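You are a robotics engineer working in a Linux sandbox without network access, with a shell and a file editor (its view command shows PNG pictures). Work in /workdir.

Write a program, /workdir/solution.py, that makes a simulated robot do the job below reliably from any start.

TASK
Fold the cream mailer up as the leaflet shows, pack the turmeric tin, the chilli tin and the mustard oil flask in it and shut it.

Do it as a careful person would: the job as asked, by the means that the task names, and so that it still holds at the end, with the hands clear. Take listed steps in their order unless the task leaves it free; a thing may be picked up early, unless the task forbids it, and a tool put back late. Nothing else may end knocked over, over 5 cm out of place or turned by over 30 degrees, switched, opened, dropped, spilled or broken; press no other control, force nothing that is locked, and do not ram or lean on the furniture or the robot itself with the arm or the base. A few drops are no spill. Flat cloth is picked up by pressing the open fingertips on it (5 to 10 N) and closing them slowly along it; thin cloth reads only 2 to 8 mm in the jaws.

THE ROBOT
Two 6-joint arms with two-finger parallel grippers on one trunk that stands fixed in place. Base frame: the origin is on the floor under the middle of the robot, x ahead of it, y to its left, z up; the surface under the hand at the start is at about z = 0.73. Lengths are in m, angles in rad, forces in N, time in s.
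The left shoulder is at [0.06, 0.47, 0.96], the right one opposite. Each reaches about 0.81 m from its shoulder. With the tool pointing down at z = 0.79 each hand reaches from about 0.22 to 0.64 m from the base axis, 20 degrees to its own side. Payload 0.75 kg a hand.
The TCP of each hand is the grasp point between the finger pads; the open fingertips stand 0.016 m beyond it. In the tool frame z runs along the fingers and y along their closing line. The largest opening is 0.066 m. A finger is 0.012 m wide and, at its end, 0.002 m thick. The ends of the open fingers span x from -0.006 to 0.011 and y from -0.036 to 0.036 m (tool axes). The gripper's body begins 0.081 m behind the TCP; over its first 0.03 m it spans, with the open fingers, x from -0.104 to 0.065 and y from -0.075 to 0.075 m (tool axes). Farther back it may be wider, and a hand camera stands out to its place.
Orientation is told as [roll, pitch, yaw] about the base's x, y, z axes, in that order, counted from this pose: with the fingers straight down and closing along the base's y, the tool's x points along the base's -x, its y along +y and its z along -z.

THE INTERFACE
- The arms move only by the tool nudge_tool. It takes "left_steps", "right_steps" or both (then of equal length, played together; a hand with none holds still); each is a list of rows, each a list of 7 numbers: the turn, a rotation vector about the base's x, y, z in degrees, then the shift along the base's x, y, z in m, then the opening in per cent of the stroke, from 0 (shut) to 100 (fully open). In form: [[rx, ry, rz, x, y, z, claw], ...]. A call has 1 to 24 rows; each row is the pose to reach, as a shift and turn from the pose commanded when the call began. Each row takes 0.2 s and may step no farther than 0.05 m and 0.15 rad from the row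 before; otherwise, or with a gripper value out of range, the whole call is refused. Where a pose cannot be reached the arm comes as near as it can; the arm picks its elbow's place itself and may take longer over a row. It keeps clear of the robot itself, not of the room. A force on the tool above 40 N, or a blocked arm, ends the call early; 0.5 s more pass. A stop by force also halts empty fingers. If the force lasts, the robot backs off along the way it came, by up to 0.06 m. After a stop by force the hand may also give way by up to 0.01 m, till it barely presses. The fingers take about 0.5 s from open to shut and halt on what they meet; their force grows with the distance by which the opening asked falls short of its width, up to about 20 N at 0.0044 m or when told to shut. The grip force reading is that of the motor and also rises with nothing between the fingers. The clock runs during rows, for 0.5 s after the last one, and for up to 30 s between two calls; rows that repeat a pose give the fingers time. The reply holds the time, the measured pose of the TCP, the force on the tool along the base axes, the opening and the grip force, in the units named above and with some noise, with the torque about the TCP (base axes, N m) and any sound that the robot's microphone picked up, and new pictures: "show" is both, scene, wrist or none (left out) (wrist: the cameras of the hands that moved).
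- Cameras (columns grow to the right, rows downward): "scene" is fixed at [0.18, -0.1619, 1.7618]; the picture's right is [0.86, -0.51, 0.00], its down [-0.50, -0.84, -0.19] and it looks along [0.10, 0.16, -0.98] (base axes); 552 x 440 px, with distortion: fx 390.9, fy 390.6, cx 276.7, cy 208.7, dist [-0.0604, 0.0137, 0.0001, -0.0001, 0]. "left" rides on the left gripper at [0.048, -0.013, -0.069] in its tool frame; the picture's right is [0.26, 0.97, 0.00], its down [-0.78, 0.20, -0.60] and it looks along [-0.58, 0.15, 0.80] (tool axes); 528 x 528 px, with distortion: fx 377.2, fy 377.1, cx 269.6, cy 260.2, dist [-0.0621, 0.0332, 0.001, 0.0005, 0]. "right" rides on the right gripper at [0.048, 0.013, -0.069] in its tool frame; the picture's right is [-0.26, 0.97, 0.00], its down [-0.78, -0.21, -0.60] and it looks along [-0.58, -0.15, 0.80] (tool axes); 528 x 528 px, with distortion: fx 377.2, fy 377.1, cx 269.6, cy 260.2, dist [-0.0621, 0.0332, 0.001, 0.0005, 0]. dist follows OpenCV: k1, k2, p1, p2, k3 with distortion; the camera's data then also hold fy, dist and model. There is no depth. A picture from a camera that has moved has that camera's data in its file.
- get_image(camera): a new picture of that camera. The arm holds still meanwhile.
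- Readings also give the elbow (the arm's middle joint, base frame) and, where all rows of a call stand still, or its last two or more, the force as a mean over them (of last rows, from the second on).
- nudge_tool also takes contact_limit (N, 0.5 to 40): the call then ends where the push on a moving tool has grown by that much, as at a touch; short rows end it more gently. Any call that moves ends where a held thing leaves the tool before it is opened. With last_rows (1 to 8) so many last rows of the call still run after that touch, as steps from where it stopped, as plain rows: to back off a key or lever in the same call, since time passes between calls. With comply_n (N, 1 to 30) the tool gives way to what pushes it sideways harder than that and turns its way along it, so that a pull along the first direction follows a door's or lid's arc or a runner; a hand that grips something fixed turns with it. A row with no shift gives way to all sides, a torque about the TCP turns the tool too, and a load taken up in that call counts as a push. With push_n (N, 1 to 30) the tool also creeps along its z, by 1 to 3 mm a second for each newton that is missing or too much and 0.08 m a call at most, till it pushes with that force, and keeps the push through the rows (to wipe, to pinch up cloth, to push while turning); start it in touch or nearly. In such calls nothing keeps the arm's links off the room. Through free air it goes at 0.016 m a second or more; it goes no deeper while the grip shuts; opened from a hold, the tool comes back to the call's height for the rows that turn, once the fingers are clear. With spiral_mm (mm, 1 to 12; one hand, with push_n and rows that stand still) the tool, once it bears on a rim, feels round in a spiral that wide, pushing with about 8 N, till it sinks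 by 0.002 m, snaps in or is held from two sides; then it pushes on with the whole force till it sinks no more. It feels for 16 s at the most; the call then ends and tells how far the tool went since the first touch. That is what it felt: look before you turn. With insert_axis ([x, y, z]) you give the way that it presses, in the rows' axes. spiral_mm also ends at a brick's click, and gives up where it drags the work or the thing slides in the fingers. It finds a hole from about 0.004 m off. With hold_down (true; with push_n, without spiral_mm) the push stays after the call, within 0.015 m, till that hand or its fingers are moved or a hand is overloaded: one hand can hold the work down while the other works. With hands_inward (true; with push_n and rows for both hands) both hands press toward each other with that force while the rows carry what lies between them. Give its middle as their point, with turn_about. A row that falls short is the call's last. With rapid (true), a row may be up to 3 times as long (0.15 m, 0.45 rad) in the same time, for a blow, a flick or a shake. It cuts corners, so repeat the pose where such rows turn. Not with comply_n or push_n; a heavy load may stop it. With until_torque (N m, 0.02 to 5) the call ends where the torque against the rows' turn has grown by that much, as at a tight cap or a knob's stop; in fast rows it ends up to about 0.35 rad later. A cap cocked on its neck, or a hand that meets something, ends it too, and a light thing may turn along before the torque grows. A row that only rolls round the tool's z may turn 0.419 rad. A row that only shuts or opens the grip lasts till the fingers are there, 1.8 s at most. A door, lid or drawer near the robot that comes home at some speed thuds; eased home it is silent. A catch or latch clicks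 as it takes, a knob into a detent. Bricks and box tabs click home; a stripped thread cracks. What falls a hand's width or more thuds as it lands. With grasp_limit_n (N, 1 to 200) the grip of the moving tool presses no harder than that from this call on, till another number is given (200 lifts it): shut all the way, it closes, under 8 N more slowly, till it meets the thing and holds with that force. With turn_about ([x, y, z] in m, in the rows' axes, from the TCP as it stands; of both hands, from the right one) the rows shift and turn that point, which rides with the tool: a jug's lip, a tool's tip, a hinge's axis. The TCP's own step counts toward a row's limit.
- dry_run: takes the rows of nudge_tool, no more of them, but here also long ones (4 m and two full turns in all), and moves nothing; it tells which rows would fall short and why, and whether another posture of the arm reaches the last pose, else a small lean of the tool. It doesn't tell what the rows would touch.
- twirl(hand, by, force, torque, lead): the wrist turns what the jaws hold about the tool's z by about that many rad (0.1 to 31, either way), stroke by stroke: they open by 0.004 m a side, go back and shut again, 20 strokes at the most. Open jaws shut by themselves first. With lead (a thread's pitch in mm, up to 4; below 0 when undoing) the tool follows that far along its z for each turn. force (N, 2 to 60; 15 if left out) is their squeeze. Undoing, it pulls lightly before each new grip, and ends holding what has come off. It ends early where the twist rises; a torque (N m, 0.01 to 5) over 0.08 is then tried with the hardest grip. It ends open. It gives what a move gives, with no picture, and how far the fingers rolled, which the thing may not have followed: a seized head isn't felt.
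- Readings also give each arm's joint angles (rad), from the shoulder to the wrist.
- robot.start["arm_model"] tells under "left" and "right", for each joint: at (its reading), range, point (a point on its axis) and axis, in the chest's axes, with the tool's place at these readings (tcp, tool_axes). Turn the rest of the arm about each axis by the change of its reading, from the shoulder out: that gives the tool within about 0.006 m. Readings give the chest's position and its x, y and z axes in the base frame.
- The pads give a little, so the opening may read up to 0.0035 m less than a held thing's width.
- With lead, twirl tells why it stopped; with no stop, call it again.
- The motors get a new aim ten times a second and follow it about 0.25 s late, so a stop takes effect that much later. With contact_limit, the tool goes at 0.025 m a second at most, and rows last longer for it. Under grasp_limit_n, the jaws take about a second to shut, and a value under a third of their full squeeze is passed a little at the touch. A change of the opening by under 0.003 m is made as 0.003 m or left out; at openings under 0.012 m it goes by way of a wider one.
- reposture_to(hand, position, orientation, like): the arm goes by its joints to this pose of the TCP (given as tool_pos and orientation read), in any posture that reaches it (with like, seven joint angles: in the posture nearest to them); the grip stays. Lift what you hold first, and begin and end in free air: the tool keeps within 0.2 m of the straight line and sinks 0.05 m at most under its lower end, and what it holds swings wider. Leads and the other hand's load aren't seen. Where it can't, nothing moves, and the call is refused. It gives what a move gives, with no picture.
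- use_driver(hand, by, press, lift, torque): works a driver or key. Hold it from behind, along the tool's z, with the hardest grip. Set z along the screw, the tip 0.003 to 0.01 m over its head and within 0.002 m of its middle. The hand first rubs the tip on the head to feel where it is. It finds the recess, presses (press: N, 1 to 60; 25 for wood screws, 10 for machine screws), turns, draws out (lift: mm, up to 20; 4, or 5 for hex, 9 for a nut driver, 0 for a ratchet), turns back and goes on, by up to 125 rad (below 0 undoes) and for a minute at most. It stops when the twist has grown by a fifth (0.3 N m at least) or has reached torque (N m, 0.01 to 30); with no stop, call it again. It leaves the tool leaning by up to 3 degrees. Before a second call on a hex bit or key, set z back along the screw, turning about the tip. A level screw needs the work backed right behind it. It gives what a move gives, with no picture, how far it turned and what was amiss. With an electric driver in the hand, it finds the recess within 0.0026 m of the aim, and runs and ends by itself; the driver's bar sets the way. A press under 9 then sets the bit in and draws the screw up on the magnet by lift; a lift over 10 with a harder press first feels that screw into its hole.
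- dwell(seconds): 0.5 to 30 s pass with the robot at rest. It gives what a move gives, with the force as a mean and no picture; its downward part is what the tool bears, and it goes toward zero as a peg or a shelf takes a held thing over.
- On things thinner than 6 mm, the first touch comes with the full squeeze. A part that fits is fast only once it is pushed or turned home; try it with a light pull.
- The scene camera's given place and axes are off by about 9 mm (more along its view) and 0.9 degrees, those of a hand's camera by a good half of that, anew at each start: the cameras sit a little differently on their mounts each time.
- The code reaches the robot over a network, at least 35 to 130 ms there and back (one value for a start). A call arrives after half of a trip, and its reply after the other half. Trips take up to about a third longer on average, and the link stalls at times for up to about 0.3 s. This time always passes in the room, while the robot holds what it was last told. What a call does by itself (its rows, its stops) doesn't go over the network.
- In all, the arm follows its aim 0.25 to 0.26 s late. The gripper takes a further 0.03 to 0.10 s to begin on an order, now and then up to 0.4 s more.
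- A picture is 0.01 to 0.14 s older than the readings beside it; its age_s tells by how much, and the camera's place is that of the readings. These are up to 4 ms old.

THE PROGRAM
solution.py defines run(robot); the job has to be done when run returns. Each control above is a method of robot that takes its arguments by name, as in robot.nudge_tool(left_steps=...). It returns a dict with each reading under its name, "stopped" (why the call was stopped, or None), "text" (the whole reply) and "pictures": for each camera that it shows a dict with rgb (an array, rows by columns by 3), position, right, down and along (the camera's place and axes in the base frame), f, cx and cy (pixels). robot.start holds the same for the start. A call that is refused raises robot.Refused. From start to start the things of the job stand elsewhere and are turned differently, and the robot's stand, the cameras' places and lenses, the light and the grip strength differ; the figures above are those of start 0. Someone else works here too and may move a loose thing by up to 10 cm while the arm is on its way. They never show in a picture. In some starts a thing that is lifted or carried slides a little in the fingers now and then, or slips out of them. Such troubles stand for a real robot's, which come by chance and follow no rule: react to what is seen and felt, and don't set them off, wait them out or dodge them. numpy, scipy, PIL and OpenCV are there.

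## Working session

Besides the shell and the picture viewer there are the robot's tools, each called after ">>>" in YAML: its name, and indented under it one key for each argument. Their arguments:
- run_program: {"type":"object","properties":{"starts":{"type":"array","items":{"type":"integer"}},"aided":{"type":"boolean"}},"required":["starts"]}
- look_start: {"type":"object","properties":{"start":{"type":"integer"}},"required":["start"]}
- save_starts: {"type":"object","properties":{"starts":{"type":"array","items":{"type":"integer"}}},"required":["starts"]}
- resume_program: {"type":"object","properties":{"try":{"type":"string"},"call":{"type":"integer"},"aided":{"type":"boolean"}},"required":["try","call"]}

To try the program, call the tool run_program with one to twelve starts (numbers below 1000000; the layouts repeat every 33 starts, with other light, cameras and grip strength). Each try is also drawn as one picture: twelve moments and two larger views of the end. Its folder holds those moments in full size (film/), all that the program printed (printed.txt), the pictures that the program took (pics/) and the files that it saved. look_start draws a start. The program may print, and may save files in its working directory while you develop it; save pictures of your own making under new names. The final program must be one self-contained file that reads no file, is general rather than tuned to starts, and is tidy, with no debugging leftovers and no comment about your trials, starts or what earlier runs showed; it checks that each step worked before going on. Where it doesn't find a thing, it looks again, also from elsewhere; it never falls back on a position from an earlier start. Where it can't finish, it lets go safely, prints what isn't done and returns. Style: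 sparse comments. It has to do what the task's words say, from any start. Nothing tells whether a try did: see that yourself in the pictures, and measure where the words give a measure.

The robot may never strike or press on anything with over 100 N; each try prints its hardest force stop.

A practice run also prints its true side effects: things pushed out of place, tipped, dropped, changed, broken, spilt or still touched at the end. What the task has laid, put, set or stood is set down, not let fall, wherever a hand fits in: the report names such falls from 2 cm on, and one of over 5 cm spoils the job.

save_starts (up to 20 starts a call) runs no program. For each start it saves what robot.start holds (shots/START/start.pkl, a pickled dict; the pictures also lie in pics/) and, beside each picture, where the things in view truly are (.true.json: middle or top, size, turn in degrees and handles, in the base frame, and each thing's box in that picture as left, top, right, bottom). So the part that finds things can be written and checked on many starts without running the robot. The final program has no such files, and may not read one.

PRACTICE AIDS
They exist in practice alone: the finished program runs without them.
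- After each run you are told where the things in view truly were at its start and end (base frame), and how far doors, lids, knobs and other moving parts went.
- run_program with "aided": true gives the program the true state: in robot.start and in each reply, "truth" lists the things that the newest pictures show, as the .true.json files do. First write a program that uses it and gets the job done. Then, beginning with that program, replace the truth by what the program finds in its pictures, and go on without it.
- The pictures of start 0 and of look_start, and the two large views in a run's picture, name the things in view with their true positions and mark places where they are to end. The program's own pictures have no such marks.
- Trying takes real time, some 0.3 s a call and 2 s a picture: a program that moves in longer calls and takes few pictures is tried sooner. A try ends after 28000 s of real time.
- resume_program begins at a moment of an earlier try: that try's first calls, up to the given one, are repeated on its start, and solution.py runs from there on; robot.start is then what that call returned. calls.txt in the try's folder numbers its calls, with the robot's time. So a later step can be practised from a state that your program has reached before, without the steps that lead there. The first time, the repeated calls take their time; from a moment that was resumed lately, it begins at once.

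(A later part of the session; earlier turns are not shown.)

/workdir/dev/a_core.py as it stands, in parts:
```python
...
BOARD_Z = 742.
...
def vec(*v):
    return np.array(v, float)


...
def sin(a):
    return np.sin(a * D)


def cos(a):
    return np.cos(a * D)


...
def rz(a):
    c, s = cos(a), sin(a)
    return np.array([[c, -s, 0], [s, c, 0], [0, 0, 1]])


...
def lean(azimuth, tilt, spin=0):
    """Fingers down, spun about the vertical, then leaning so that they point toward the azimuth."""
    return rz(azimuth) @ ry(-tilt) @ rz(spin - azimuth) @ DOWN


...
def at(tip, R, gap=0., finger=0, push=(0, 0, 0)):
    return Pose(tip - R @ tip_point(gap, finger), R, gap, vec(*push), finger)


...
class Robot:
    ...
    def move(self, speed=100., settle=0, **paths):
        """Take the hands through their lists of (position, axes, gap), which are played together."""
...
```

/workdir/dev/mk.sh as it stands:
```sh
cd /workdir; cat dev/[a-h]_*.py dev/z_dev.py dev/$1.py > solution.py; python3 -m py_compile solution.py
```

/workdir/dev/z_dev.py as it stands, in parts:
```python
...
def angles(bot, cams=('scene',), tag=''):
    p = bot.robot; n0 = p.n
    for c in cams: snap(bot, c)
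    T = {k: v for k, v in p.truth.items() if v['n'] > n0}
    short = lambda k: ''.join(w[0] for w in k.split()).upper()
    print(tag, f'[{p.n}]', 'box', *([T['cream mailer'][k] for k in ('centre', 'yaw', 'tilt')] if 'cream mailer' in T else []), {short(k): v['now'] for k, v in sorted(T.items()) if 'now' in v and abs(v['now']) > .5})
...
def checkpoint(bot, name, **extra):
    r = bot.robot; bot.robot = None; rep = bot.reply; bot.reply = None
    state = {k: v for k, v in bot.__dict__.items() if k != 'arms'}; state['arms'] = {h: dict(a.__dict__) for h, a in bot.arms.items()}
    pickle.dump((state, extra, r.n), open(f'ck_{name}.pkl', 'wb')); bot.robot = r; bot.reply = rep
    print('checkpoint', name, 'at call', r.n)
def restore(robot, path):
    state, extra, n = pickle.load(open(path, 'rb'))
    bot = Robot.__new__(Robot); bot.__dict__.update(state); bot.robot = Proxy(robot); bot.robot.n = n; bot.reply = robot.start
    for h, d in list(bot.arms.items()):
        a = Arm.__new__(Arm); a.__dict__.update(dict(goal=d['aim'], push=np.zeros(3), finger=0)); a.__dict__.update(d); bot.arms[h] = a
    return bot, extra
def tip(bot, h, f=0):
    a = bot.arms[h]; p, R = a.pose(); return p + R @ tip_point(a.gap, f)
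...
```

>>> resume_program:
  try: "006_start0"
  call: 33
  aided: true

```text
start 0: the program ran to its end; ended at 78 s after 24 calls; force stops 0; side effects: kit box is still touched; picture: runs/009_start0/film.png
truly, at the start (base frame, m): cream mailer middle [0.348, -0.02, 0.743], turned -90.0 degrees; turmeric tin middle [0.337, 0.279, 0.755], turned 24.0 degrees; cream mailer inside top [0.352, -0.02, 0.744], turned -90.0 degrees; chilli tin middle [0.468, 0.283, 0.755], turned 62.0 degrees; mustard oil flask middle [0.382, -0.343, 0.752], turned 34.0 degrees; cream mailer left inner wall middle [0.348, 0.153, 0.743], turned to -0.0 degrees (shut 90.0, open 0.0); cream mailer left wall top middle [0.348, 0.125, 0.743], turned to -0.0 degrees (shut 90.0, open 0.0); cream mailer left outer wall middle [0.348, 0.097, 0.743], turned to 0.0 degrees (shut 90.0, open 0.0); cream mailer right outer wall middle [0.348, -0.137, 0.743], turned to 0.0 degrees (shut 90.0, open 0.0); cream mailer left front ear middle [0.273, 0.09, 0.743], turned to -0.0 degrees (shut 90.0, open 0.0); cream mailer right wall top middle [0.348, -0.165, 0.743], turned to -0.0 degrees (shut 90.0, open 0.0); cream mailer right front ear middle [0.273, -0.13, 0.743], turned to -0.0 degrees (shut 90.0, open 0.0); cream mailer right inner wall middle [0.348, -0.193, 0.743], turned to -0.0 degrees (shut 90.0, open 0.0); cream mailer right back ear middle [0.423, -0.13, 0.743], turned to 0.0 degrees (shut 90.0, open 0.0); cream mailer left back ear middle [0.423, 0.09, 0.743], turned to 0.0 degrees (shut 90.0, open 0.0); cream mailer front wall middle [0.271, -0.02, 0.743], turned to 0.0 degrees (shut 90.0, open 0.0)
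truly, at the end (base frame, m): cream mailer middle [0.348, -0.019, 0.743], turned -90.0 degrees; turmeric tin middle [0.337, 0.279, 0.755], turned 24.0 degrees; cream mailer inside top [0.352, -0.019, 0.744], turned -90.0 degrees; chilli tin middle [0.468, 0.283, 0.755], turned 62.0 degrees; mustard oil flask middle [0.382, -0.343, 0.752], turned 34.0 degrees; cream mailer left outer wall middle [0.347, 0.098, 0.743], turned to 0.0 degrees (shut 90.0, open 0.0); cream mailer left back ear middle [0.423, 0.091, 0.743], turned to 0.0 degrees (shut 90.0, open 0.0); cream mailer left wall top middle [0.347, 0.126, 0.743], turned to -0.0 degrees (shut 90.0, open 0.0); blue styling board middle [0.413, -0.02, 0.736], turned -90.0 degrees; cream mailer back wall middle [0.425, -0.019, 0.743], turned to 0.0 degrees (shut 90.0, open 0.0); cream mailer left front ear middle [0.272, 0.091, 0.743], turned to 0.0 degrees (shut 90.0, open 0.0); cream mailer left inner wall middle [0.347, 0.154, 0.743], turned to -0.0 degrees (shut 90.0, open 0.0); cream mailer front wall middle [0.271, -0.019, 0.743], turned to 0.0 degrees (shut 90.0, open 0.0); cream mailer right inner wall middle [0.348, -0.192, 0.743], turned to 0.0 degrees (shut 90.0, open 0.0); cream mailer right wall top middle [0.348, -0.165, 0.743], turned to 0.0 degrees (shut 90.0, open 0.0); cream mailer right outer wall middle [0.348, -0.136, 0.743], turned to -0.0 degrees (shut 90.0, open 0.0)
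truly, parts that move: cream mailer left inner wall turns from 90 (shut) to 0 (open) degrees: -0 at the start, -0 to -0 on the way, -0 at the end; cream mailer left wall top turns from 90 (shut) to 0 (open) degrees: -0 at the start, -0 to -0 on the way, -0 at the end; cream mailer left outer wall turns from 90 (shut) to 0 (open) degrees: 0 at the start, 0 to 0 on the way, 0 at the end; cream mailer right outer wall turns from 90 (shut) to 0 (open) degrees: 0 at the start, 0 to 0 on the way, -0 at the end; cream mailer left front ear turns from 90 (shut) to 0 (open) degrees: -0 at the start, -0 to -0 on the way, 0 at the end; cream mailer right wall top turns from 90 (shut) to 0 (open) degrees: -0 at the start, -0 to -0 on the way, 0 at the end; cream mailer right front ear turns from 90 (shut) to 0 (open) degrees: -0 at the start, -0 to -0 on the way, -0 at the end; cream mailer right inner wall turns from 90 (shut) to 0 (open) degrees: -0 at the start, -0 to -0 on the way, 0 at the end
above L [10.36 59.   12.16] [ 0.4 -0.2  1.7] R [  25.99 -207.5     8.95] [-3.4 -2.2  1.5]
down L [ 8.88 60.37  2.32] [ 3.7 -4.7 14.2] R [  26.41 -207.11    1.66] [-3.2 -1.   4.9]
right y -200 L [ 9.   60.54  2.24] [ 1.9 -1.1 12.7] R [  27.43 -201.16    1.79] [-2.3 -2.9  3.6]
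right y -196 L [ 9.06 60.69  2.21] [ 2.9 -2.5 14.7] R [  28.85 -198.7     1.84] [-2.3 -4.9  3.7]
right a 3 L [ 9.01 60.69  2.21] [ 2.6 -2.1 13.5] R [  25.78 -195.06    5.19] [ 1.  -0.4 -1.7]
 [39] box [0.348, -0.02, 0.743] -90.0 0 {}
right a 6 L [ 9.01 60.69  2.21] [ 3.3 -2.9 13.4] R [  24.85 -193.9    10.22] [ 0.7  1.8 -3. ]
 [41] box [0.348, -0.02, 0.743] -90.0 0 {}
right a 10 L [ 9.01 60.69  2.21] [ 2.1 -3.4 13.4] R [  26.76 -193.41   18.01] [ 3.1  0.4 -3.8]
 [43] box [0.348, -0.02, 0.743] -90.0 0 {}
right a 15 L [ 9.15 60.57  2.73] [ 2.5 -2.2 13.5] R [  26.17 -192.2    27.51] [ 0.6  0.6 -2.8]
 [45] box [0.348, -0.02, 0.743] -90.0 0 {}
right a 20 L [ 9.1  60.59  2.72] [ 2.2 -3.  13.3] R [  26.76 -188.2    37.96] [ 2.5  0.5 -2.7]
 [47] box [0.348, -0.02, 0.743] -90.0 0 {}
right a 30 L [ 9.1  60.59  2.72] [ 2.6 -2.8 12.6] R [  23.62 -181.24   51.92] [ 0.3 -0.6 -2.7]
 [49] box [0.348, -0.02, 0.743] -90.0 0 {}
right a 40 L [ 9.1  60.59  2.72] [ 1.4 -2.5 12.3] R [  23.79 -169.67   66.24] [ 0.7 -0.7 -2.4]
 [51] box [0.348, -0.02, 0.743] -90.0 0 {}
 [54] box [0.348, -0.02, 0.743] -90.0 0 {}
 [57] box [0.348, -0.019, 0.743] -90.0 0 {}
checkpoint a at call 57
```

```bash
cd /workdir; cat > dev/e5.py <<'EOF'
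def run(robot):
    bot, ex = restore(robot, '/workdir/runs/006_start0/ck_cal.pkl'); place = ex['place']
    B = lambda x, y, z: rz(place[2]) @ vec(x, y, z) + [place[0], place[1], BOARD_Z]
    iB = lambda p: rz(place[2]).T @ (p - [place[0], place[1], BOARD_Z])
    def st(tag): print(tag, 'L', iB(tip(bot, 'left')), bot.arms['left'].force, 'R', iB(tip(bot, 'right', -1)), bot.arms['right'].force)
    RL = lean(-90, 20, 0); RR = lean(90, 12, 0)
    bot.move(left=[at(B(10, 60, 80), RL), at(B(10, 60, 10), RL)], right=[at(B(25, -204, 80), RR, 66, -1), at(B(25, -204, 10), RR, 66, -1)], settle=2); st('above')
    bot.move(left=[at(B(10, 60, 2), RL), at(B(10, 60, 2), RL, push=(0, 0, -10))], right=at(B(25, -204, 0), RR, 66, -1, (0, 0, -1)), speed=25, settle=1); st('down')
    bot.move(right=[at(B(25, -198, 0), RR, 66, -1, (0, 0, -1)), at(B(25, -198, 0), RR, 66, -1, (0, 7, -1))], speed=15, settle=1); st('push')
    for a in (2, 5, 10, 15, 20, 30, 40):
        bot.move(right=at(B(25, -91 - 107 * cos(a), 107 * sin(a)), RR, 66, -1, (0, 7 * cos(a), -7 * sin(a))), speed=30, settle=1); st(f'right a {a}')
        angles(bot, ['right'])
    checkpoint(bot, 'a', place=place)
    bot.move(right=[at(B(25, -220, 70), RR, 66, -1)], speed=40, settle=1)
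    angles(bot, ['right', 'scene'])
    bot.robot.dwell(seconds=10)
    angles(bot, ['right', 'scene'])
    checkpoint(bot, 'b', place=place)
EOF
sh dev/mk.sh e5
```

```text
(no output)
```

>>> resume_program:
  try: "006_start0"
  call: 33
  aided: true

```text
start 0: the program ran to its end; ended at 77 s after 23 calls; force stops 0; side effects: kit box is still touched; picture: runs/010_start0/film.png
truly, at the start (base frame, m): cream mailer middle [0.348, -0.02, 0.743], turned -90.0 degrees; turmeric tin middle [0.337, 0.279, 0.755], turned 24.0 degrees; cream mailer inside top [0.352, -0.02, 0.744], turned -90.0 degrees; chilli tin middle [0.468, 0.283, 0.755], turned 62.0 degrees; mustard oil flask middle [0.382, -0.343, 0.752], turned 34.0 degrees; cream mailer left inner wall middle [0.348, 0.153, 0.743], turned to -0.0 degrees (shut 90.0, open 0.0); cream mailer left wall top middle [0.348, 0.125, 0.743], turned to -0.0 degrees (shut 90.0, open 0.0); cream mailer left outer wall middle [0.348, 0.097, 0.743], turned to 0.0 degrees (shut 90.0, open 0.0); cream mailer right outer wall middle [0.348, -0.137, 0.743], turned to 0.0 degrees (shut 90.0, open 0.0); cream mailer left front ear middle [0.273, 0.09, 0.743], turned to -0.0 degrees (shut 90.0, open 0.0); cream mailer right wall top middle [0.348, -0.165, 0.743], turned to -0.0 degrees (shut 90.0, open 0.0); cream mailer right front ear middle [0.273, -0.13, 0.743], turned to -0.0 degrees (shut 90.0, open 0.0); cream mailer right inner wall middle [0.348, -0.193, 0.743], turned to -0.0 degrees (shut 90.0, open 0.0); cream mailer right back ear middle [0.423, -0.13, 0.743], turned to 0.0 degrees (shut 90.0, open 0.0); cream mailer left back ear middle [0.423, 0.09, 0.743], turned to 0.0 degrees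 (shut 90.0, open 0.0); cream mailer front wall middle [0.271, -0.02, 0.743], turned to 0.0 degrees (shut 90.0, open 0.0)
truly, at the end (base frame, m): cream mailer middle [0.348, -0.018, 0.743], turned -90.0 degrees; turmeric tin middle [0.337, 0.279, 0.755], turned 24.0 degrees; cream mailer inside top [0.352, -0.018, 0.744], turned -90.0 degrees; chilli tin middle [0.468, 0.283, 0.755], turned 62.0 degrees; mustard oil flask middle [0.382, -0.343, 0.752], turned 34.0 degrees; cream mailer left outer wall middle [0.347, 0.099, 0.743], turned to 0.0 degrees (shut 90.0, open 0.0); cream mailer left back ear middle [0.423, 0.092, 0.743], turned to 0.1 degrees (shut 90.0, open 0.0); cream mailer left wall top middle [0.347, 0.127, 0.743], turned to -0.0 degrees (shut 90.0, open 0.0); blue styling board middle [0.413, -0.02, 0.736], turned -90.0 degrees; cream mailer back wall middle [0.425, -0.018, 0.743], turned to 0.0 degrees (shut 90.0, open 0.0); cream mailer right inner wall middle [0.349, -0.191, 0.743], turned to -0.3 degrees (shut 90.0, open 0.0); cream mailer left front ear middle [0.272, 0.092, 0.743], turned to 0.0 degrees (shut 90.0, open 0.0); cream mailer right wall top middle [0.349, -0.164, 0.743], turned to -0.3 degrees (shut 90.0, open 0.0); cream mailer left inner wall middle [0.347, 0.154, 0.743], turned to -0.0 degrees (shut 90.0, open 0.0); cream mailer front wall middle [0.271, -0.019, 0.743], turned to 0.1 degrees (shut 90.0, open 0.0); cream mailer right outer wall middle [0.348, -0.135, 0.743], turned to 0.3 degrees (shut 90.0, open 0.0)
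truly, parts that move: cream mailer left inner wall turns from 90 (shut) to 0 (open) degrees: -0 at the start, -0 to -0 on the way, -0 at the end; cream mailer left wall top turns from 90 (shut) to 0 (open) degrees: -0 at the start, -0 to -0 on the way, -0 at the end; cream mailer left outer wall turns from 90 (shut) to 0 (open) degrees: 0 at the start, 0 to 0 on the way, 0 at the end; cream mailer right outer wall turns from 90 (shut) to 0 (open) degrees: 0 at the start, 0 to 0.3 on the way, 0.3 at the end; cream mailer left front ear turns from 90 (shut) to 0 (open) degrees: -0 at the start, -0 to -0 on the way, 0 at the end; cream mailer right wall top turns from 90 (shut) to 0 (open) degrees: -0 at the start, -0.3 to 4.1 on the way, -0.3 at the end; cream mailer right front ear turns from 90 (shut) to 0 (open) degrees: -0 at the start, -0 to -0 on the way, -0 at the end; cream mailer right inner wall turns from 90 (shut) to 0 (open) degrees: -0 at the start, -0.3 to 4.7 on the way, -0.3 at the end
above L [ 9.99 59.01 12.54] [ 0.7 -0.6  1.7] R [  25.11 -203.71    9.23] [ 0.  -0.5  1.2]
down L [ 9.15 60.29  2.5 ] [ 3.4 -3.7 10.5] R [  25.55 -203.68    1.  ] [ 1.2 -0.8 10.9]
push L [ 9.22 61.33  2.46] [ 0.8  0.6 16.7] R [  26.7  -197.17    2.03] [ -1.5 -11.5  -0.9]
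right a 2 L [ 9.22 61.38  2.46] [ 1.1 -0.2 15.3] R [  26.19 -197.15    2.95] [ 0.7 -9.2 -3.3]
 [38] box [0.348, -0.019, 0.743] -90.0 0 {'RIW': 1.0, 'RWT': 1.0}
right a 5 L [ 9.22 61.43  2.46] [ 1.7 -0.1 15.2] R [  26.15 -196.37    9.26] [ 0.3 -9.4 -1.5]
 [40] box [0.348, -0.019, 0.743] -90.0 0 {'RIW': 4.7, 'RWT': 4.1}
right a 10 L [ 9.17 61.43  2.51] [ 2.8 -2.7 13.2] R [  24.09 -189.29   20.49] [ 0.   0.4 -2.1]
 [42] box [0.348, -0.019, 0.743] -90.0 0 {}
right a 15 L [ 9.05 61.58  2.76] [ 2.9 -1.4 13.6] R [  23.08 -185.84   28.33] [-0.2 -0.5 -2.4]
 [44] box [0.348, -0.019, 0.743] -90.0 0 {}
right a 20 L [ 9.05 61.63  2.76] [ 1.7 -1.7 13.9] R [  22.67 -184.34   37.11] [-0.7  0.  -2.6]
 [46] box [0.348, -0.019, 0.743] -90.0 0 {}
right a 30 L [ 9.05 61.63  2.76] [ 2.2 -2.  13.2] R [  21.18 -176.83   52.49] [ 0.3 -1.1 -2.6]
 [48] box [0.348, -0.019, 0.743] -90.0 0 {}
right a 40 L [ 9.   61.63  2.76] [ 0.9 -2.4 14. ] R [  20.22 -167.22   65.57] [ 0.4 -0.5 -2.8]
 [50] box [0.348, -0.019, 0.743] -90.0 0 {}
checkpoint a at call 50
 [53] box [0.348, -0.019, 0.743] -90.0 0 {}
 [56] box [0.348, -0.018, 0.743] -90.0 0 {}
checkpoint b at call 56
```

```bash
cd /workdir; ls; ls dev; wc -l dev/*.py; cat dev/a_core.py
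```

```text
__pycache__
dev
pics
runs
shots
solution.py
start0
a_core.py
b_cal.py
base0.py
e2.py
e3.py
e4.py
e5.py
e6.py
fit1.py
fit2.py
fit3.py
fit4.py
kin0.py
mk.sh
mont.py
stiff.py
vis0.py
z_dev.py
  428 dev/a_core.py
   69 dev/b_cal.py
   73 dev/base0.py
   24 dev/e2.py
   32 dev/e3.py
    6 dev/e4.py
   18 dev/e5.py
    8 dev/e6.py
   68 dev/fit1.py
   32 dev/fit2.py
   26 dev/fit3.py
   39 dev/fit4.py
   25 dev/kin0.py
   14 dev/mont.py
   18 dev/stiff.py
   18 dev/vis0.py
   52 dev/z_dev.py
  950 total
"""Fold a roll-end mailer, pack two tins and a flask in it and shut it.

Lengths are in mm and angles in degrees, except for joint angles and at the robot's interface.
"""
import re
from collections import namedtuple

import cv2
import numpy as np
from scipy.optimize import least_squares
from scipy.spatial.transform import Rotation

D = np.pi / 180
HANDS = ('left', 'right')
SIDE = {'left': 1, 'right': -1}
OTHER = {'left': 'right', 'right': 'left'}
DOWN = np.diag([-1., 1., -1.])
STROKE = 66.
BOARD_Z = 742.
CARD = 1.5


class Trouble(Exception):
    pass


# ---------------------------------------------------------------- geometry

def vec(*v):
    return np.array(v, float)


def unit(v):
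    return v / (np.linalg.norm(v, axis=-1, keepdims=True) + 1e-12)


def sin(a):
    return np.sin(a * D)


def cos(a):
    return np.cos(a * D)


def rx(a):
    c, s = cos(a), sin(a)
    return np.array([[1, 0, 0], [0, c, -s], [0, s, c]])


def ry(a):
    c, s = cos(a), sin(a)
    return np.array([[c, 0, s], [0, 1, 0], [-s, 0, c]])


def rz(a):
    c, s = cos(a), sin(a)
    return np.array([[c, -s, 0], [s, c, 0], [0, 0, 1]])


def turn(v):
    return cv2.Rodrigues(np.asarray(v, float) * D)[0]


def turn_of(R):
    return Rotation.from_matrix(R).as_rotvec() / D


def shifted(pose, x):
    return pose[0] + x[:3], turn(x[3:6]) @ pose[1]


def lean(azimuth, tilt, spin=0):
    """Fingers down, spun about the vertical, then leaning so that they point toward the azimuth."""
    return rz(azimuth) @ ry(-tilt) @ rz(spin - azimuth) @ DOWN


# ---------------------------------------------------------------- arms

UPPER, FORE, WRIST = vec(59.5, 0, 300), 300., 199.8
Q_LOW = vec(-3.05, -1.81, 0.04, -3.05, -1.83, -3.05)
Q_HIGH = vec(3.05, 1.22, 3.10, 3.05, 2.19, 3.05)
STIFFNESS = vec(150, 250, 230, 40, 130, 10)
ARM_SPREAD = np.r_[[1.5] * 6, [6.] * 3, [.5] * 3, 4, 4, 1.5, .4, .4]


def shoulder(hand):
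    return vec(60, 470 * SIDE[hand], 960)


def forward(hand, q):
    s, a = -SIDE[hand], q / D
    A = rz(s * a[0]) @ ry(a[1])
    B = A @ ry(a[2])
    R = B @ rz(s * a[3]) @ ry(a[4]) @ rz(s * a[5])
    return shoulder(hand) + A @ UPPER + B[:, 2] * FORE + R[:, 2] * WRIST, R


def inverse(hand, p, R):
    s = -SIDE[hand]
    w = p - R[:, 2] * WRIST - shoulder(hand)
    upper, crank = np.linalg.norm(UPPER), np.arctan2(UPPER[0], UPPER[2])
    c = (w @ w - upper ** 2 - FORE ** 2) / (2 * upper * FORE)
    if abs(c) > 1:
        return None
    bend, waist = np.arccos(c), np.arctan2(w[1], w[0])
    lift = np.arctan2(np.hypot(w[0], w[1]), w[2]) - np.arctan2(FORE * np.sin(bend), upper + FORE * c) - crank
    M = (rz(waist / D) @ ry((lift + bend + crank) / D)).T @ R
    return vec(s * waist, lift, bend + crank, s * np.arctan2(M[1, 2], M[0, 2]),
               np.arccos(np.clip(M[2, 2], -1, 1)), s * np.arctan2(M[2, 1], -M[2, 0]))


def sag_and_play(q):
    """How far each joint rests off its command under gravity, and the half width of its friction band."""
    lift, fore = q[1], q[1] + q[2]
    hand = np.sin(fore) * np.cos(q[4]) + np.cos(fore) * np.sin(q[4]) * np.cos(q[3])
    elbow = 3.43 * np.sin(fore) + .79 * hand
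    torque = elbow + 5.97 * np.sin(lift) + .99 * np.cos(lift)
    sag = vec(0, .21 * torque - .05, .25 + .025 * elbow, 0, .12 * hand, 0)
    return sag * D, vec(.17, .41 + .1 * torque, .4, .18, .27, .19) * D


class Arm:
    """One arm with its calibration: joint offsets, camera mount and foot."""

    def __init__(self, hand, start):
        self.hand = hand
        p, R = self.read_pose(start)
        c, Rc = given_pose(start['pictures'][hand])
        self.mount = R.T @ (c - p), R.T @ Rc
        self.cal = np.zeros(17)
        self.command = None
        self.heading = np.zeros(6)
        self.update(start)
        self.aim = self.goal = self.q
        self.claw, self.push, self.finger = self.gap, np.zeros(3), 0

    def read_pose(self, reply):
        R = Rotation.from_euler('xyz', reply[self.hand + '_orientation']).as_matrix() @ DOWN
        return 1000 * vec(*reply[self.hand + '_tool_pos']), R

    def update(self, reply):
        q = vec(*reply[self.hand + '_joint angles'])[[0, 1, 3, 4, 5, 6]]
        fine = inverse(self.hand, *self.read_pose(reply))
        self.q = (q + fine) / 2 if fine is not None and np.abs(fine - q).max() < .006 else q
        self.gap = 1000 * reply[self.hand + '_finger_gap']
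        self.force = vec(*reply[self.hand + '_force'])

    def pose(self, q=None, cal=None):
        cal = self.cal if cal is None else cal
        p, R = forward(self.hand, (self.q if q is None else q) + cal[:6] * D)
        foot, o = turn([cal[15], cal[16], 0]), shoulder(self.hand)
        return o + foot @ (p - o) + cal[12:15], foot @ R

    def camera(self, q=None, cal=None):
        p, R = self.pose(q, cal)
        c, Rc = shifted(self.mount, (self.cal if cal is None else cal)[6:12])
        return p + R @ c, R @ Rc

    def solve(self, p, R):
        foot, o = turn([self.cal[15], self.cal[16], 0]), shoulder(self.hand)
        q = inverse(self.hand, o + foot.T @ (p - self.cal[12:15] - o), foot.T @ R)
        if q is None:
            return None
        q = q - self.cal[:6] * D
        return q if (q > Q_LOW + .03).all() and (q < Q_HIGH - .03).all() and q[2] > .36 else None

    def give(self, q, point, force):
        """The joints' deflection under a force that the hand exerts at a point."""
        p, R = self.pose(q)
        local = R.T @ (point - p)
        moved = [self.pose(q + dq) for dq in np.eye(6) * 1e-4]
        return np.array([(m[0] + m[1] @ local - point) @ force for m in moved]) * 10 / STIFFNESS

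    def drive(self, q):
        """The joint command that brings the soft joints to q, given the way they move."""
        sag, play = sag_and_play(q)
        self.heading = np.clip(self.heading + (q - self.aim) / (.12 * D), -1, 1)
        self.aim = q
        return q - sag + .9 * play * self.heading


# ---------------------------------------------------------------- cameras

def given_pose(pic):
    u, _, vt = np.linalg.svd(np.array([pic['right'], pic['down'], pic['along']], float).T)
    return 1000 * vec(*pic['position']), u @ vt


class View:
    def __init__(self, pic, pose, q=None):
        self.rgb = np.ascontiguousarray(pic['rgb'])
        self.soft = cv2.GaussianBlur(self.rgb.astype(np.float32), (0, 0), .7)
        self.K = np.array([[pic['f'], 0, pic['cx']], [0, pic.get('fy', pic['f']), pic['cy']], [0, 0, 1.]])
        self.dist = vec(*pic.get('dist', [0] * 5))
        self.size = vec(*self.rgb.shape[1::-1])
        self.pose, self.q = pose, q

    def project(self, P, pose=None):
        c, R = self.pose if pose is None else pose
        X = (P - c) @ R
        z = np.maximum(X[..., 2], .1)
        x, y = X[..., 0] / z, X[..., 1] / z
        k1, k2, p1, p2, k3 = self.dist
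        r2 = np.minimum(x * x + y * y, 2.)
        g = 1 + r2 * (k1 + r2 * (k2 + r2 * k3))
        u = x * g + 2 * p1 * np.clip(x * y, -2, 2) + p2 * (r2 + 2 * np.minimum(x * x, 2))
        v = y * g + 2 * p2 * np.clip(x * y, -2, 2) + p1 * (r2 + 2 * np.minimum(y * y, 2))
        return np.stack([u, v], -1) * self.K[[0, 1], [0, 1]] + self.K[:2, 2]

    def on_plane(self, uv, z):
        n = cv2.undistortPoints(np.array(uv, float).reshape(-1, 1, 2), self.K, self.dist).reshape(-1, 2)
        rays = np.c_[n, np.ones(len(n))] @ self.pose[1].T
        return self.pose[0] + rays * ((z - self.pose[0][2]) / rays[:, 2])[:, None]

    def sample(self, uv, image=None):
        uv = np.clip(uv, -1e4, 1e4).astype(np.float32)
        return cv2.remap(self.soft if image is None else image, uv[..., 0], uv[..., 1], cv2.INTER_LINEAR)

    def inside(self, uv, margin=6):
        return ((uv > margin) & (uv < self.size - 1 - margin)).all(-1)

    def from_above(self, xs, ys, z):
        X, Y = np.meshgrid(xs, ys, indexing='ij')
        return self.sample(self.project(np.stack([X, Y, np.full(X.shape, z)], -1)))


def is_blue(c):
    return (c[..., 2] > 1.15 * c[..., 0]) & (c[..., 2] > 32)


def is_cream(c):
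    return (c[..., 0] > .97 * c[..., 2]) & (c[..., 0] > 90) & (c[..., 2] > .6 * c[..., 0])


# ---------------------------------------------------------------- the flat blank

HALF_BLANK = np.array([
    (-103.1, 10.5), (-103.1, 89), (-101.6, 89.2), (-100.2, 110.4), (-85.7, 135.5), (-57.1, 135.5), (-53.6, 132),
    (-53.1, 91), (-52, 91), (-52, 145), (-49, 145.2), (-46, 198.4), (46, 198.4), (49, 145.2), (52, 145), (52, 91),
    (53.1, 91), (53.6, 132), (57.1, 135.5), (85.7, 135.5), (100.2, 110.4), (101.6, 89.2), (103, 89), (105.2, 82.1),
    (107.6, 93.9), (116.3, 105.2), (129, 115.9), (147.4, 126.8), (183.3, 126.8), (198.5, 83.8), (202.9, 84),
    (202.9, 78.7), (231.9, 78.8), (239.5, 75.6), (246.5, 69.8), (249.4, 60.3), (249.4, 0)])
BLANK = np.r_[HALF_BLANK, HALF_BLANK[::-1] * [1, -1]]


def blank_edges():
    points, normals = [], []
    for i in (0, 2, 3, 4, 9, 10, 11, 12, 13, 18, 19, 20, 24, 25, 26, 27, 28, 31, 32, 33, 34, 35):
        if i in (9, 13):
            continue
        a, b = HALF_BLANK[i], HALF_BLANK[i + 1]
        length, t = np.linalg.norm(b - a), unit(b - a)
        for d in np.arange(3, length - 2, 4.):
            for s in (1, -1):
                points.append([*((a + t * d) * [1, s]), 0])
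                normals.append([-t[1], t[0] * s, 0])
    return np.array(points), np.array(normals)


def match_blank(view, centre, reach, yaws):
    """Coarse place (x, y, yaw) of the flat blank in the view, with the share of it that was seen."""
    step = 3.
    xs = centre[0] + np.arange(-140 - reach, 290 + reach, step)
    ys = centre[1] + np.arange(-240 - reach, 240 + reach, step)
    top = view.from_above(xs, ys, BOARD_Z + CARD)
    seen = is_cream(top).astype(np.float32) - is_blue(top)
    best = (-1, None)
    for yaw in yaws:
        shape = np.zeros((int(430 / step), int(480 / step)), np.uint8)
        corners = (BLANK @ rz(yaw)[:2, :2].T + [140, 240]) / step
        cv2.fillPoly(shape, [np.round(corners[:, ::-1] * 16).astype(np.int32)], 1, shift=4)
        ring = cv2.dilate(shape, np.ones((9, 9), np.uint8)) - shape
        rim = shape - cv2.erode(shape, np.ones((9, 9), np.uint8))
        pattern = rim.astype(np.float32) - ring
        _, score, _, (j, i) = cv2.minMaxLoc(cv2.matchTemplate(seen, pattern, cv2.TM_CCORR) / np.abs(pattern).sum())
        if score > best[0]:
            best = score, vec(xs[i] + 140, ys[j] + 240, yaw)
    return best


def edge_profiles(view, pose, P, along, out, reach):
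    uv = view.project(P, pose)
    t = unit(view.project(P + along, pose) - uv)
    n = np.c_[t[:, 1], -t[:, 0]]
    n *= np.where(((view.project(P + out, pose) - uv) * n).sum(1) < 0, -1, 1)[:, None]
    d = np.arange(-reach - 5, reach + 5.01, .5)
    return uv, n, d, view.sample(uv[:, None] + n[:, None] * d[None, :, None])


def peak(d, slope, score):
    i, k = np.arange(len(score)), np.clip(score.argmax(1), 1, len(d) - 2)
    a, b, c = slope[i, k - 1], slope[i, k], slope[i, k + 1]
    return d[k] + .5 * np.clip((a - c) / (2 * (a - 2 * b + c) - 1e-9), -1, 1), score[i, k]


def fit_camera(view, place):
    """The camera's pose from the outline of the blank that lies at place, and the pose's information matrix."""
    P, N = blank_edges()
    P, N = P @ rz(place[2]).T + [place[0], place[1], BOARD_Z + CARD], N @ rz(place[2]).T
    pose = view.pose
    for reach in (20, 14, 8, 4, 3, 2):
        uv, n, d, colour = edge_profiles(view, pose, P, np.cross([0, 0, 1], N), N, reach)
        slope = -np.gradient(colour[..., 0], axis=1) * 2
        wanted = np.zeros(slope.shape, bool)
        wanted[:, 10:-10] = is_blue(colour)[:, 20:] & is_cream(colour)[:, 4:-16]
        offset, strength = peak(d, slope, slope * wanted)
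        ok = (strength > 8) & view.inside(uv)
        if ok.sum() < 40:
            return None
        found = (uv + n * offset[:, None])[ok]
        for _ in range(3):
            e, *others = [((view.project(P[ok], shifted(pose, x)) - found) * n[ok]).sum(1)
                          for x in np.r_[np.zeros((1, 6)), np.eye(6) * .01]]
            J = (np.array(others) - e).T / .01
            w = 1 / (1 + (e / max(.4, reach / 5)) ** 2)
            H = J.T @ (J * w[:, None]) + np.diag([.1] * 3 + [.3] * 3) * (reach ** 2 / 4 if reach > 4 else .01)
            pose = shifted(pose, -np.linalg.solve(H, J.T @ (w * e)))
    return (pose, H / .4 ** 2) if np.median(np.abs(e)) < .5 else None


def locate_camera(view, place, reach):
    score, seen = match_blank(view, place, reach, place[2] + np.arange(-8, 9, 2))
    if score < .08:
        return None
    R = rz(place[2] - seen[2])
    view.pose = R @ (view.pose[0] - [*seen[:2], 0]) + [*place[:2], 0], R @ view.pose[1]
    return fit_camera(view, place)


# ---------------------------------------------------------------- motion

def tip_point(gap, finger):
    """Middle of a fingertip's inner edge in the tool frame; finger is +1 or -1, or 0 for between the two."""
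    return vec(3.5, finger * gap / 2, 15.5)


Pose = namedtuple('Pose', 'p R gap push finger', defaults=(STROKE, np.zeros(3), 0))


def at(tip, R, gap=0., finger=0, push=(0, 0, 0)):
    return Pose(tip - R @ tip_point(gap, finger), R, gap, vec(*push), finger)


def between(a, b, u):
    p, gap, push, finger = (a[i] + (b[i] - a[i]) * u for i in (0, 2, 3, 4))
    return Pose(p, turn(turn_of(b.R @ a.R.T) * u) @ a.R, gap, push, finger)


class Robot:
    def __init__(self, robot):
        self.robot = robot
        self.arms = {h: Arm(h, robot.start) for h in HANDS}
        self.scene_pose = given_pose(robot.start['pictures']['scene'])
        self.reply = robot.start
        self.heard = ''

    def take(self, reply):
        self.reply = reply
        for arm in self.arms.values():
            arm.update(reply)
        self.heard += ' '.join(line for line in reply['text'].split('\n') if re.search('sound|click', line))

    def aimed(self, hand):
        arm = self.arms[hand]
        return Pose(*arm.pose(arm.goal), arm.claw, arm.push, arm.finger)

    def anchor(self, hand, pose):
        """Move by the joints to an absolute pose, which makes the commanded pose known."""
        arm = self.arms[hand]
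        q = arm.solve(*pose[:2])
        if q is None:
            raise Trouble(f'the {hand} hand cannot reach its place')
        arm.aim, arm.goal, arm.push = arm.q, q, np.zeros(3)
        drive = arm.drive(q)
        p, R = forward(hand, drive)
        self.take(self.robot.reposture_to(
            hand=hand, position=(p / 1000).tolist(), orientation=Rotation.from_matrix(R @ DOWN).as_euler('xyz').tolist(),
            like=np.insert(drive, 2, 0).tolist()))
        arm.command = p, R

    def move(self, speed=100., settle=0, **paths):
        """Take the hands through their lists of (position, axes, gap), which are played together."""
        paths = {h: [self.aimed(h)] + (p if isinstance(p, list) else [p]) for h, p in paths.items()}
        count = max(len(p) for p in paths.values())
        rows = {h: [] for h in paths}
        for i in range(1, count):
            legs = {h: (p[min(i - 1, len(p) - 1)], p[min(i, len(p) - 1)]) for h, p in paths.items()}
            size = max(max(np.linalg.norm(b[0] - a[0]), 4 * np.linalg.norm(turn_of(b[1] @ a[1].T)), abs(b[2] - a[2]) / 2)
                       for a, b in legs.values())
            n = max(1, int(np.ceil(size / (.2 * speed) - .05)))
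            for h, (a, b) in legs.items():
                rows[h] += [between(a, b, (k + 1) / n) for k in range(n)]
        joints = {h: [self.arms[h].solve(*r[:2]) for r in rows[h]] for h in rows}
        for h in rows:
            if any(q is None for q in joints[h]):
                raise Trouble(f'the {h} hand cannot reach its place')
        todo = {h: list(zip(joints[h], rows[h])) for h in rows}
        todo = {h: t + t[-1:] * settle for h, t in todo.items()}
        for i in range(0, len(next(iter(todo.values()))), 24):
            self.play({h: t[i:i + 24] for h, t in todo.items()})

    def play(self, todo):
        steps = {}
        for h, items in todo.items():
            arm = self.arms[h]
            p0, R0 = arm.command
            steps[h + '_steps'] = []
            for q, row in items:
                give = arm.give(q, row.p + row.R @ tip_point(row.gap, row.finger), row.push) if row.push.any() else 0
                p, R = forward(h, arm.drive(q + give))
                claw = float(np.clip(100 * row.gap / STROKE, 0, 100))
                steps[h + '_steps'].append([*turn_of(R @ R0.T).tolist(), *((p - p0) / 1000).tolist(), claw])
                arm.command, arm.goal, arm.claw, arm.push, arm.finger = (p, R), q, row.gap, row.push, row.finger
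        self.take(self.robot.nudge_tool(**steps))
        short = [line for line in self.reply['text'].split('\n') if re.search(r'\brow \d', line)]
        if self.reply['stopped'] or short:
            raise Trouble(f"a move ended early: {self.reply['stopped'] or short[0]}")

    def look(self, camera):
        pic = self.robot.get_image(camera=camera)['pictures'][camera]
        if camera == 'scene':
            return View(pic, self.scene_pose)
        arm = self.arms[camera]
        c, Rc = given_pose(pic)
        R = Rc @ arm.mount[1].T
        q = inverse(camera, c - R @ arm.mount[0], R)
        q = q if q is not None and np.abs(q - arm.q).max() < .03 else arm.q
        return View(pic, arm.camera(q), q)
```

```bash
cd /workdir; cat dev/b_cal.py dev/z_dev.py dev/e5.py dev/e4.py dev/mk.sh dev/mont.py
```

```text
# ---------------------------------------------------------------- calibration

def parked(hand):
    return Pose(vec(300, 360 * SIDE[hand], 970), DOWN)


def looking_at(arm, target, R, distance):
    c, Rc = arm.mount
    return Pose(target - R @ (c + unit(Rc[:, 2] + [.08, -.06 * SIDE[arm.hand], .06]) * distance), R)


def fit_arms(bot, shots, place):
    """Fit both arms' calibrations, and the frame that they share, to camera poses seen from the blank."""
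    floor = np.diag([.2 ** 2] * 3 + [.04 ** 2] * 3)
    weights = [np.linalg.cholesky(np.linalg.inv(np.linalg.inv(H) + floor)).T for _, _, _, H in shots]
    origin = vec(place[0], place[1], 0)

    def moved(pose, x):
        return rz(x[2]) @ (pose[0] - origin) + origin + [x[0], x[1], 0], rz(x[2]) @ pose[1]

    def errors(x):
        cal = {'left': x[:17], 'right': x[17:34]}
        e = [x / np.r_[ARM_SPREAD, ARM_SPREAD, 20, 20, 1.5]]
        for (hand, q, pose, _), w in zip(shots, weights):
            (c, R), (c0, R0) = bot.arms[hand].camera(q, cal[hand]), moved(pose, x[34:])
            e.append(w @ np.r_[c - c0, cv2.Rodrigues(R @ R0.T)[0][:, 0] / D])
        return np.concatenate(e)

    fit = least_squares(errors, np.r_[bot.arms['left'].cal, bot.arms['right'].cal, 0, 0, 0], method='lm',
                        diff_step=None, x_scale=1., max_nfev=400)
    x = fit.x
    bot.arms['left'].cal, bot.arms['right'].cal = x[:17], x[17:34]
    shots[:] = [(hand, q, moved(pose, x[34:]), H) for hand, q, pose, H in shots]
    bot.scene_pose = moved(bot.scene_pose, x[34:])
    return place + x[34:], np.linalg.norm(fit.fun[37:].reshape(-1, 6), axis=1)


def calibrate(bot):
    for h in HANDS:
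        bot.anchor(h, parked(h))
    view = bot.look('scene')
    score, place = match_blank(view, vec(350, -50), 210, np.arange(-30, 31, 2))
    seen = fit_camera(view, place) if score > .3 else None
    if seen is None:
        raise Trouble('the flat mailer was not found')
    bot.scene_pose = seen[0]
    shots = []
    for h in HANDS:
        arm, s = bot.arms[h], SIDE[h]
        for x, y, azimuth, tilt, spin, distance in (
                (20, 90, -90, 30, 0, 260), (20, 70, -90, 5, -90, 250), (20, 110, -50, 5, -45, 210),
                (10, 110, 0, -20, 0, 240), (90, 100, 0, 5, 0, 220), (30, 70, -50, 25, 85, 270), (0, 100, -60, 15, 45, 210)):
            target = vec(place[0] + x, place[1] + y * s, BOARD_Z)
            options = [looking_at(arm, target + [-.5 * k, s * k, 0], lean(azimuth * s, tilt + k / 5, spin * s), distance)
                       for k in (0, 15, 30, 45, 60, 75)]
            options = [o for o in options if arm.solve(o[0] + [8, -8 * s, 0], o[1]) is not None]
            if not options:
                continue
            bot.move(speed=140, settle=2, **{h: options[0]})
            view = bot.look(h)
            seen = locate_camera(view, place, 45)
            if seen is not None:
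                shots.append((h, view.q, *seen))
        bot.move(speed=140, **{h: parked(h)})
    place, misfit = fit_arms(bot, shots, place)
    print('calibration', place, misfit.round(1), bot.arms['left'].cal.round(1), bot.arms['right'].cal.round(1))
    return place


# ================================================================ development only
import pickle, os, sys, time, traceback
np.set_printoptions(precision=2, suppress=True, linewidth=170)
class Proxy:
    def __init__(s, robot): s._r = robot; s.start = robot.start; s.Refused = robot.Refused; s.n = 0; s.truth = {}; s.log = []
    def __getattr__(s, name):
        f = getattr(s._r, name)
        def call(**kw):
            r = f(**kw); s.n += 1
            for t in r.get('truth') or []: s.truth[t['name'].replace('cream mailer ', '')] = dict(t, n=s.n)
            odd = [l for l in r['text'].split('\n') if not re.match(r'(left_|right_|chest|t:|left joints|right joints|taken)', l)]
            if odd: print('  NOTE', s.n, name, odd)
            return r
        return call
def angles(bot, cams=('scene',), tag=''):
    p = bot.robot; n0 = p.n
    for c in cams: snap(bot, c)
    T = {k: v for k, v in p.truth.items() if v['n'] > n0}
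    short = lambda k: ''.join(w[0] for w in k.split()).upper()
    print(tag, f'[{p.n}]', 'box', *([T['cream mailer'][k] for k in ('centre', 'yaw', 'tilt')] if 'cream mailer' in T else []), {short(k): v['now'] for k, v in sorted(T.items()) if 'now' in v and abs(v['now']) > .5})
def snap(bot, cam):
    return bot.look(cam)
_look = Robot.look
def _logged_look(self, camera):
    v = _look(self, camera)
    if isinstance(self.robot, Proxy):
        os.makedirs('views', exist_ok=True)
        pickle.dump(dict(cam=camera, rgb=v.rgb, K=v.K, dist=v.dist, pose=v.pose, hands={h: (*a.pose(), a.gap) for h, a in self.arms.items()}, q={h: a.q for h, a in self.arms.items()},
                         truth={k: t for k, t in self.robot.truth.items() if t['n'] == self.robot.n}), open(f'views/{self.robot.n:03d}_{camera}.pkl', 'wb'))
    return v
Robot.look = _logged_look
def checkpoint(bot, name, **extra):
    r = bot.robot; bot.robot = None; rep = bot.reply; bot.reply = None
    state = {k: v for k, v in bot.__dict__.items() if k != 'arms'}; state['arms'] = {h: dict(a.__dict__) for h, a in bot.arms.items()}
    pickle.dump((state, extra, r.n), open(f'ck_{name}.pkl', 'wb')); bot.robot = r; bot.reply = rep
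    print('checkpoint', name, 'at call', r.n)
def restore(robot, path):
    state, extra, n = pickle.load(open(path, 'rb'))
    bot = Robot.__new__(Robot); bot.__dict__.update(state); bot.robot = Proxy(robot); bot.robot.n = n; bot.reply = robot.start
    for h, d in list(bot.arms.items()):
        a = Arm.__new__(Arm); a.__dict__.update(dict(goal=d['aim'], push=np.zeros(3), finger=0)); a.__dict__.update(d); bot.arms[h] = a
    return bot, extra
def tip(bot, h, f=0):
    a = bot.arms[h]; p, R = a.pose(); return p + R @ tip_point(a.gap, f)
_take = Robot.take
def _logged_take(self, reply):
    _take(self, reply)
    with open('joints.pkl', 'ab') as f:
        pickle.dump({h: (a.q, None if a.command is None else inverse(h, *a.command), a.aim, a.force, reply[h + '_ft_torque'], a.gap, reply[h + '_grip_force']) for h, a in self.arms.items()}, f)
Robot.take = _logged_take
def run(robot):
    bot, ex = restore(robot, '/workdir/runs/006_start0/ck_cal.pkl'); place = ex['place']
    B = lambda x, y, z: rz(place[2]) @ vec(x, y, z) + [place[0], place[1], BOARD_Z]
    iB = lambda p: rz(place[2]).T @ (p - [place[0], place[1], BOARD_Z])
    def st(tag): print(tag, 'L', iB(tip(bot, 'left')), bot.arms['left'].force, 'R', iB(tip(bot, 'right', -1)), bot.arms['right'].force)
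    RL = lean(-90, 20, 0); RR = lean(90, 12, 0)
    bot.move(left=[at(B(10, 60, 80), RL), at(B(10, 60, 10), RL)], right=[at(B(25, -204, 80), RR, 66, -1), at(B(25, -204, 10), RR, 66, -1)], settle=2); st('above')
    bot.move(left=[at(B(10, 60, 2), RL), at(B(10, 60, 2), RL, push=(0, 0, -10))], right=at(B(25, -204, 0), RR, 66, -1, (0, 0, -1)), speed=25, settle=1); st('down')
    bot.move(right=[at(B(25, -198, 0), RR, 66, -1, (0, 0, -1)), at(B(25, -198, 0), RR, 66, -1, (0, 7, -1))], speed=15, settle=1); st('push')
    for a in (2, 5, 10, 15, 20, 30, 40):
        bot.move(right=at(B(25, -91 - 107 * cos(a), 107 * sin(a)), RR, 66, -1, (0, 7 * cos(a), -7 * sin(a))), speed=30, settle=1); st(f'right a {a}')
        angles(bot, ['right'])
    checkpoint(bot, 'a', place=place)
    bot.move(right=[at(B(25, -220, 70), RR, 66, -1)], speed=40, settle=1)
    angles(bot, ['right', 'scene'])
    bot.robot.dwell(seconds=10)
    angles(bot, ['right', 'scene'])
    checkpoint(bot, 'b', place=place)
def run(robot):
    bot = Robot(Proxy(robot))
    t = time.process_time()
    place = calibrate(bot)
    print(time.process_time() - t)
    checkpoint(bot, 'cal', place=place)
cd /workdir; cat dev/[a-h]_*.py dev/z_dev.py dev/$1.py > solution.py; python3 -m py_compile solution.py
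import sys, numpy as np
from PIL import Image, ImageDraw
# usage: mont.py cols scale files...   (suffix :r rotates 180)
cols=int(sys.argv[1]); sc=float(sys.argv[2]); ims=[]
for f in sys.argv[3:]:
    rot=f.endswith(':r'); f=f[:-2] if rot else f
    im=Image.open(f).convert('RGB')
    if rot: im=im.rotate(180)
    im=im.resize((int(im.width*sc),int(im.height*sc)),Image.LANCZOS)
    ImageDraw.Draw(im).text((3,3),f.split('/')[-1],fill=(255,255,0)); ims.append(im)
w=max(i.width for i in ims); h=max(i.height for i in ims)
M=Image.new('RGB',(w*cols,h*((len(ims)+cols-1)//cols)))
for k,im in enumerate(ims): M.paste(im,(k%cols*w,k//cols*h))
M.save('/tmp/a.png')
```

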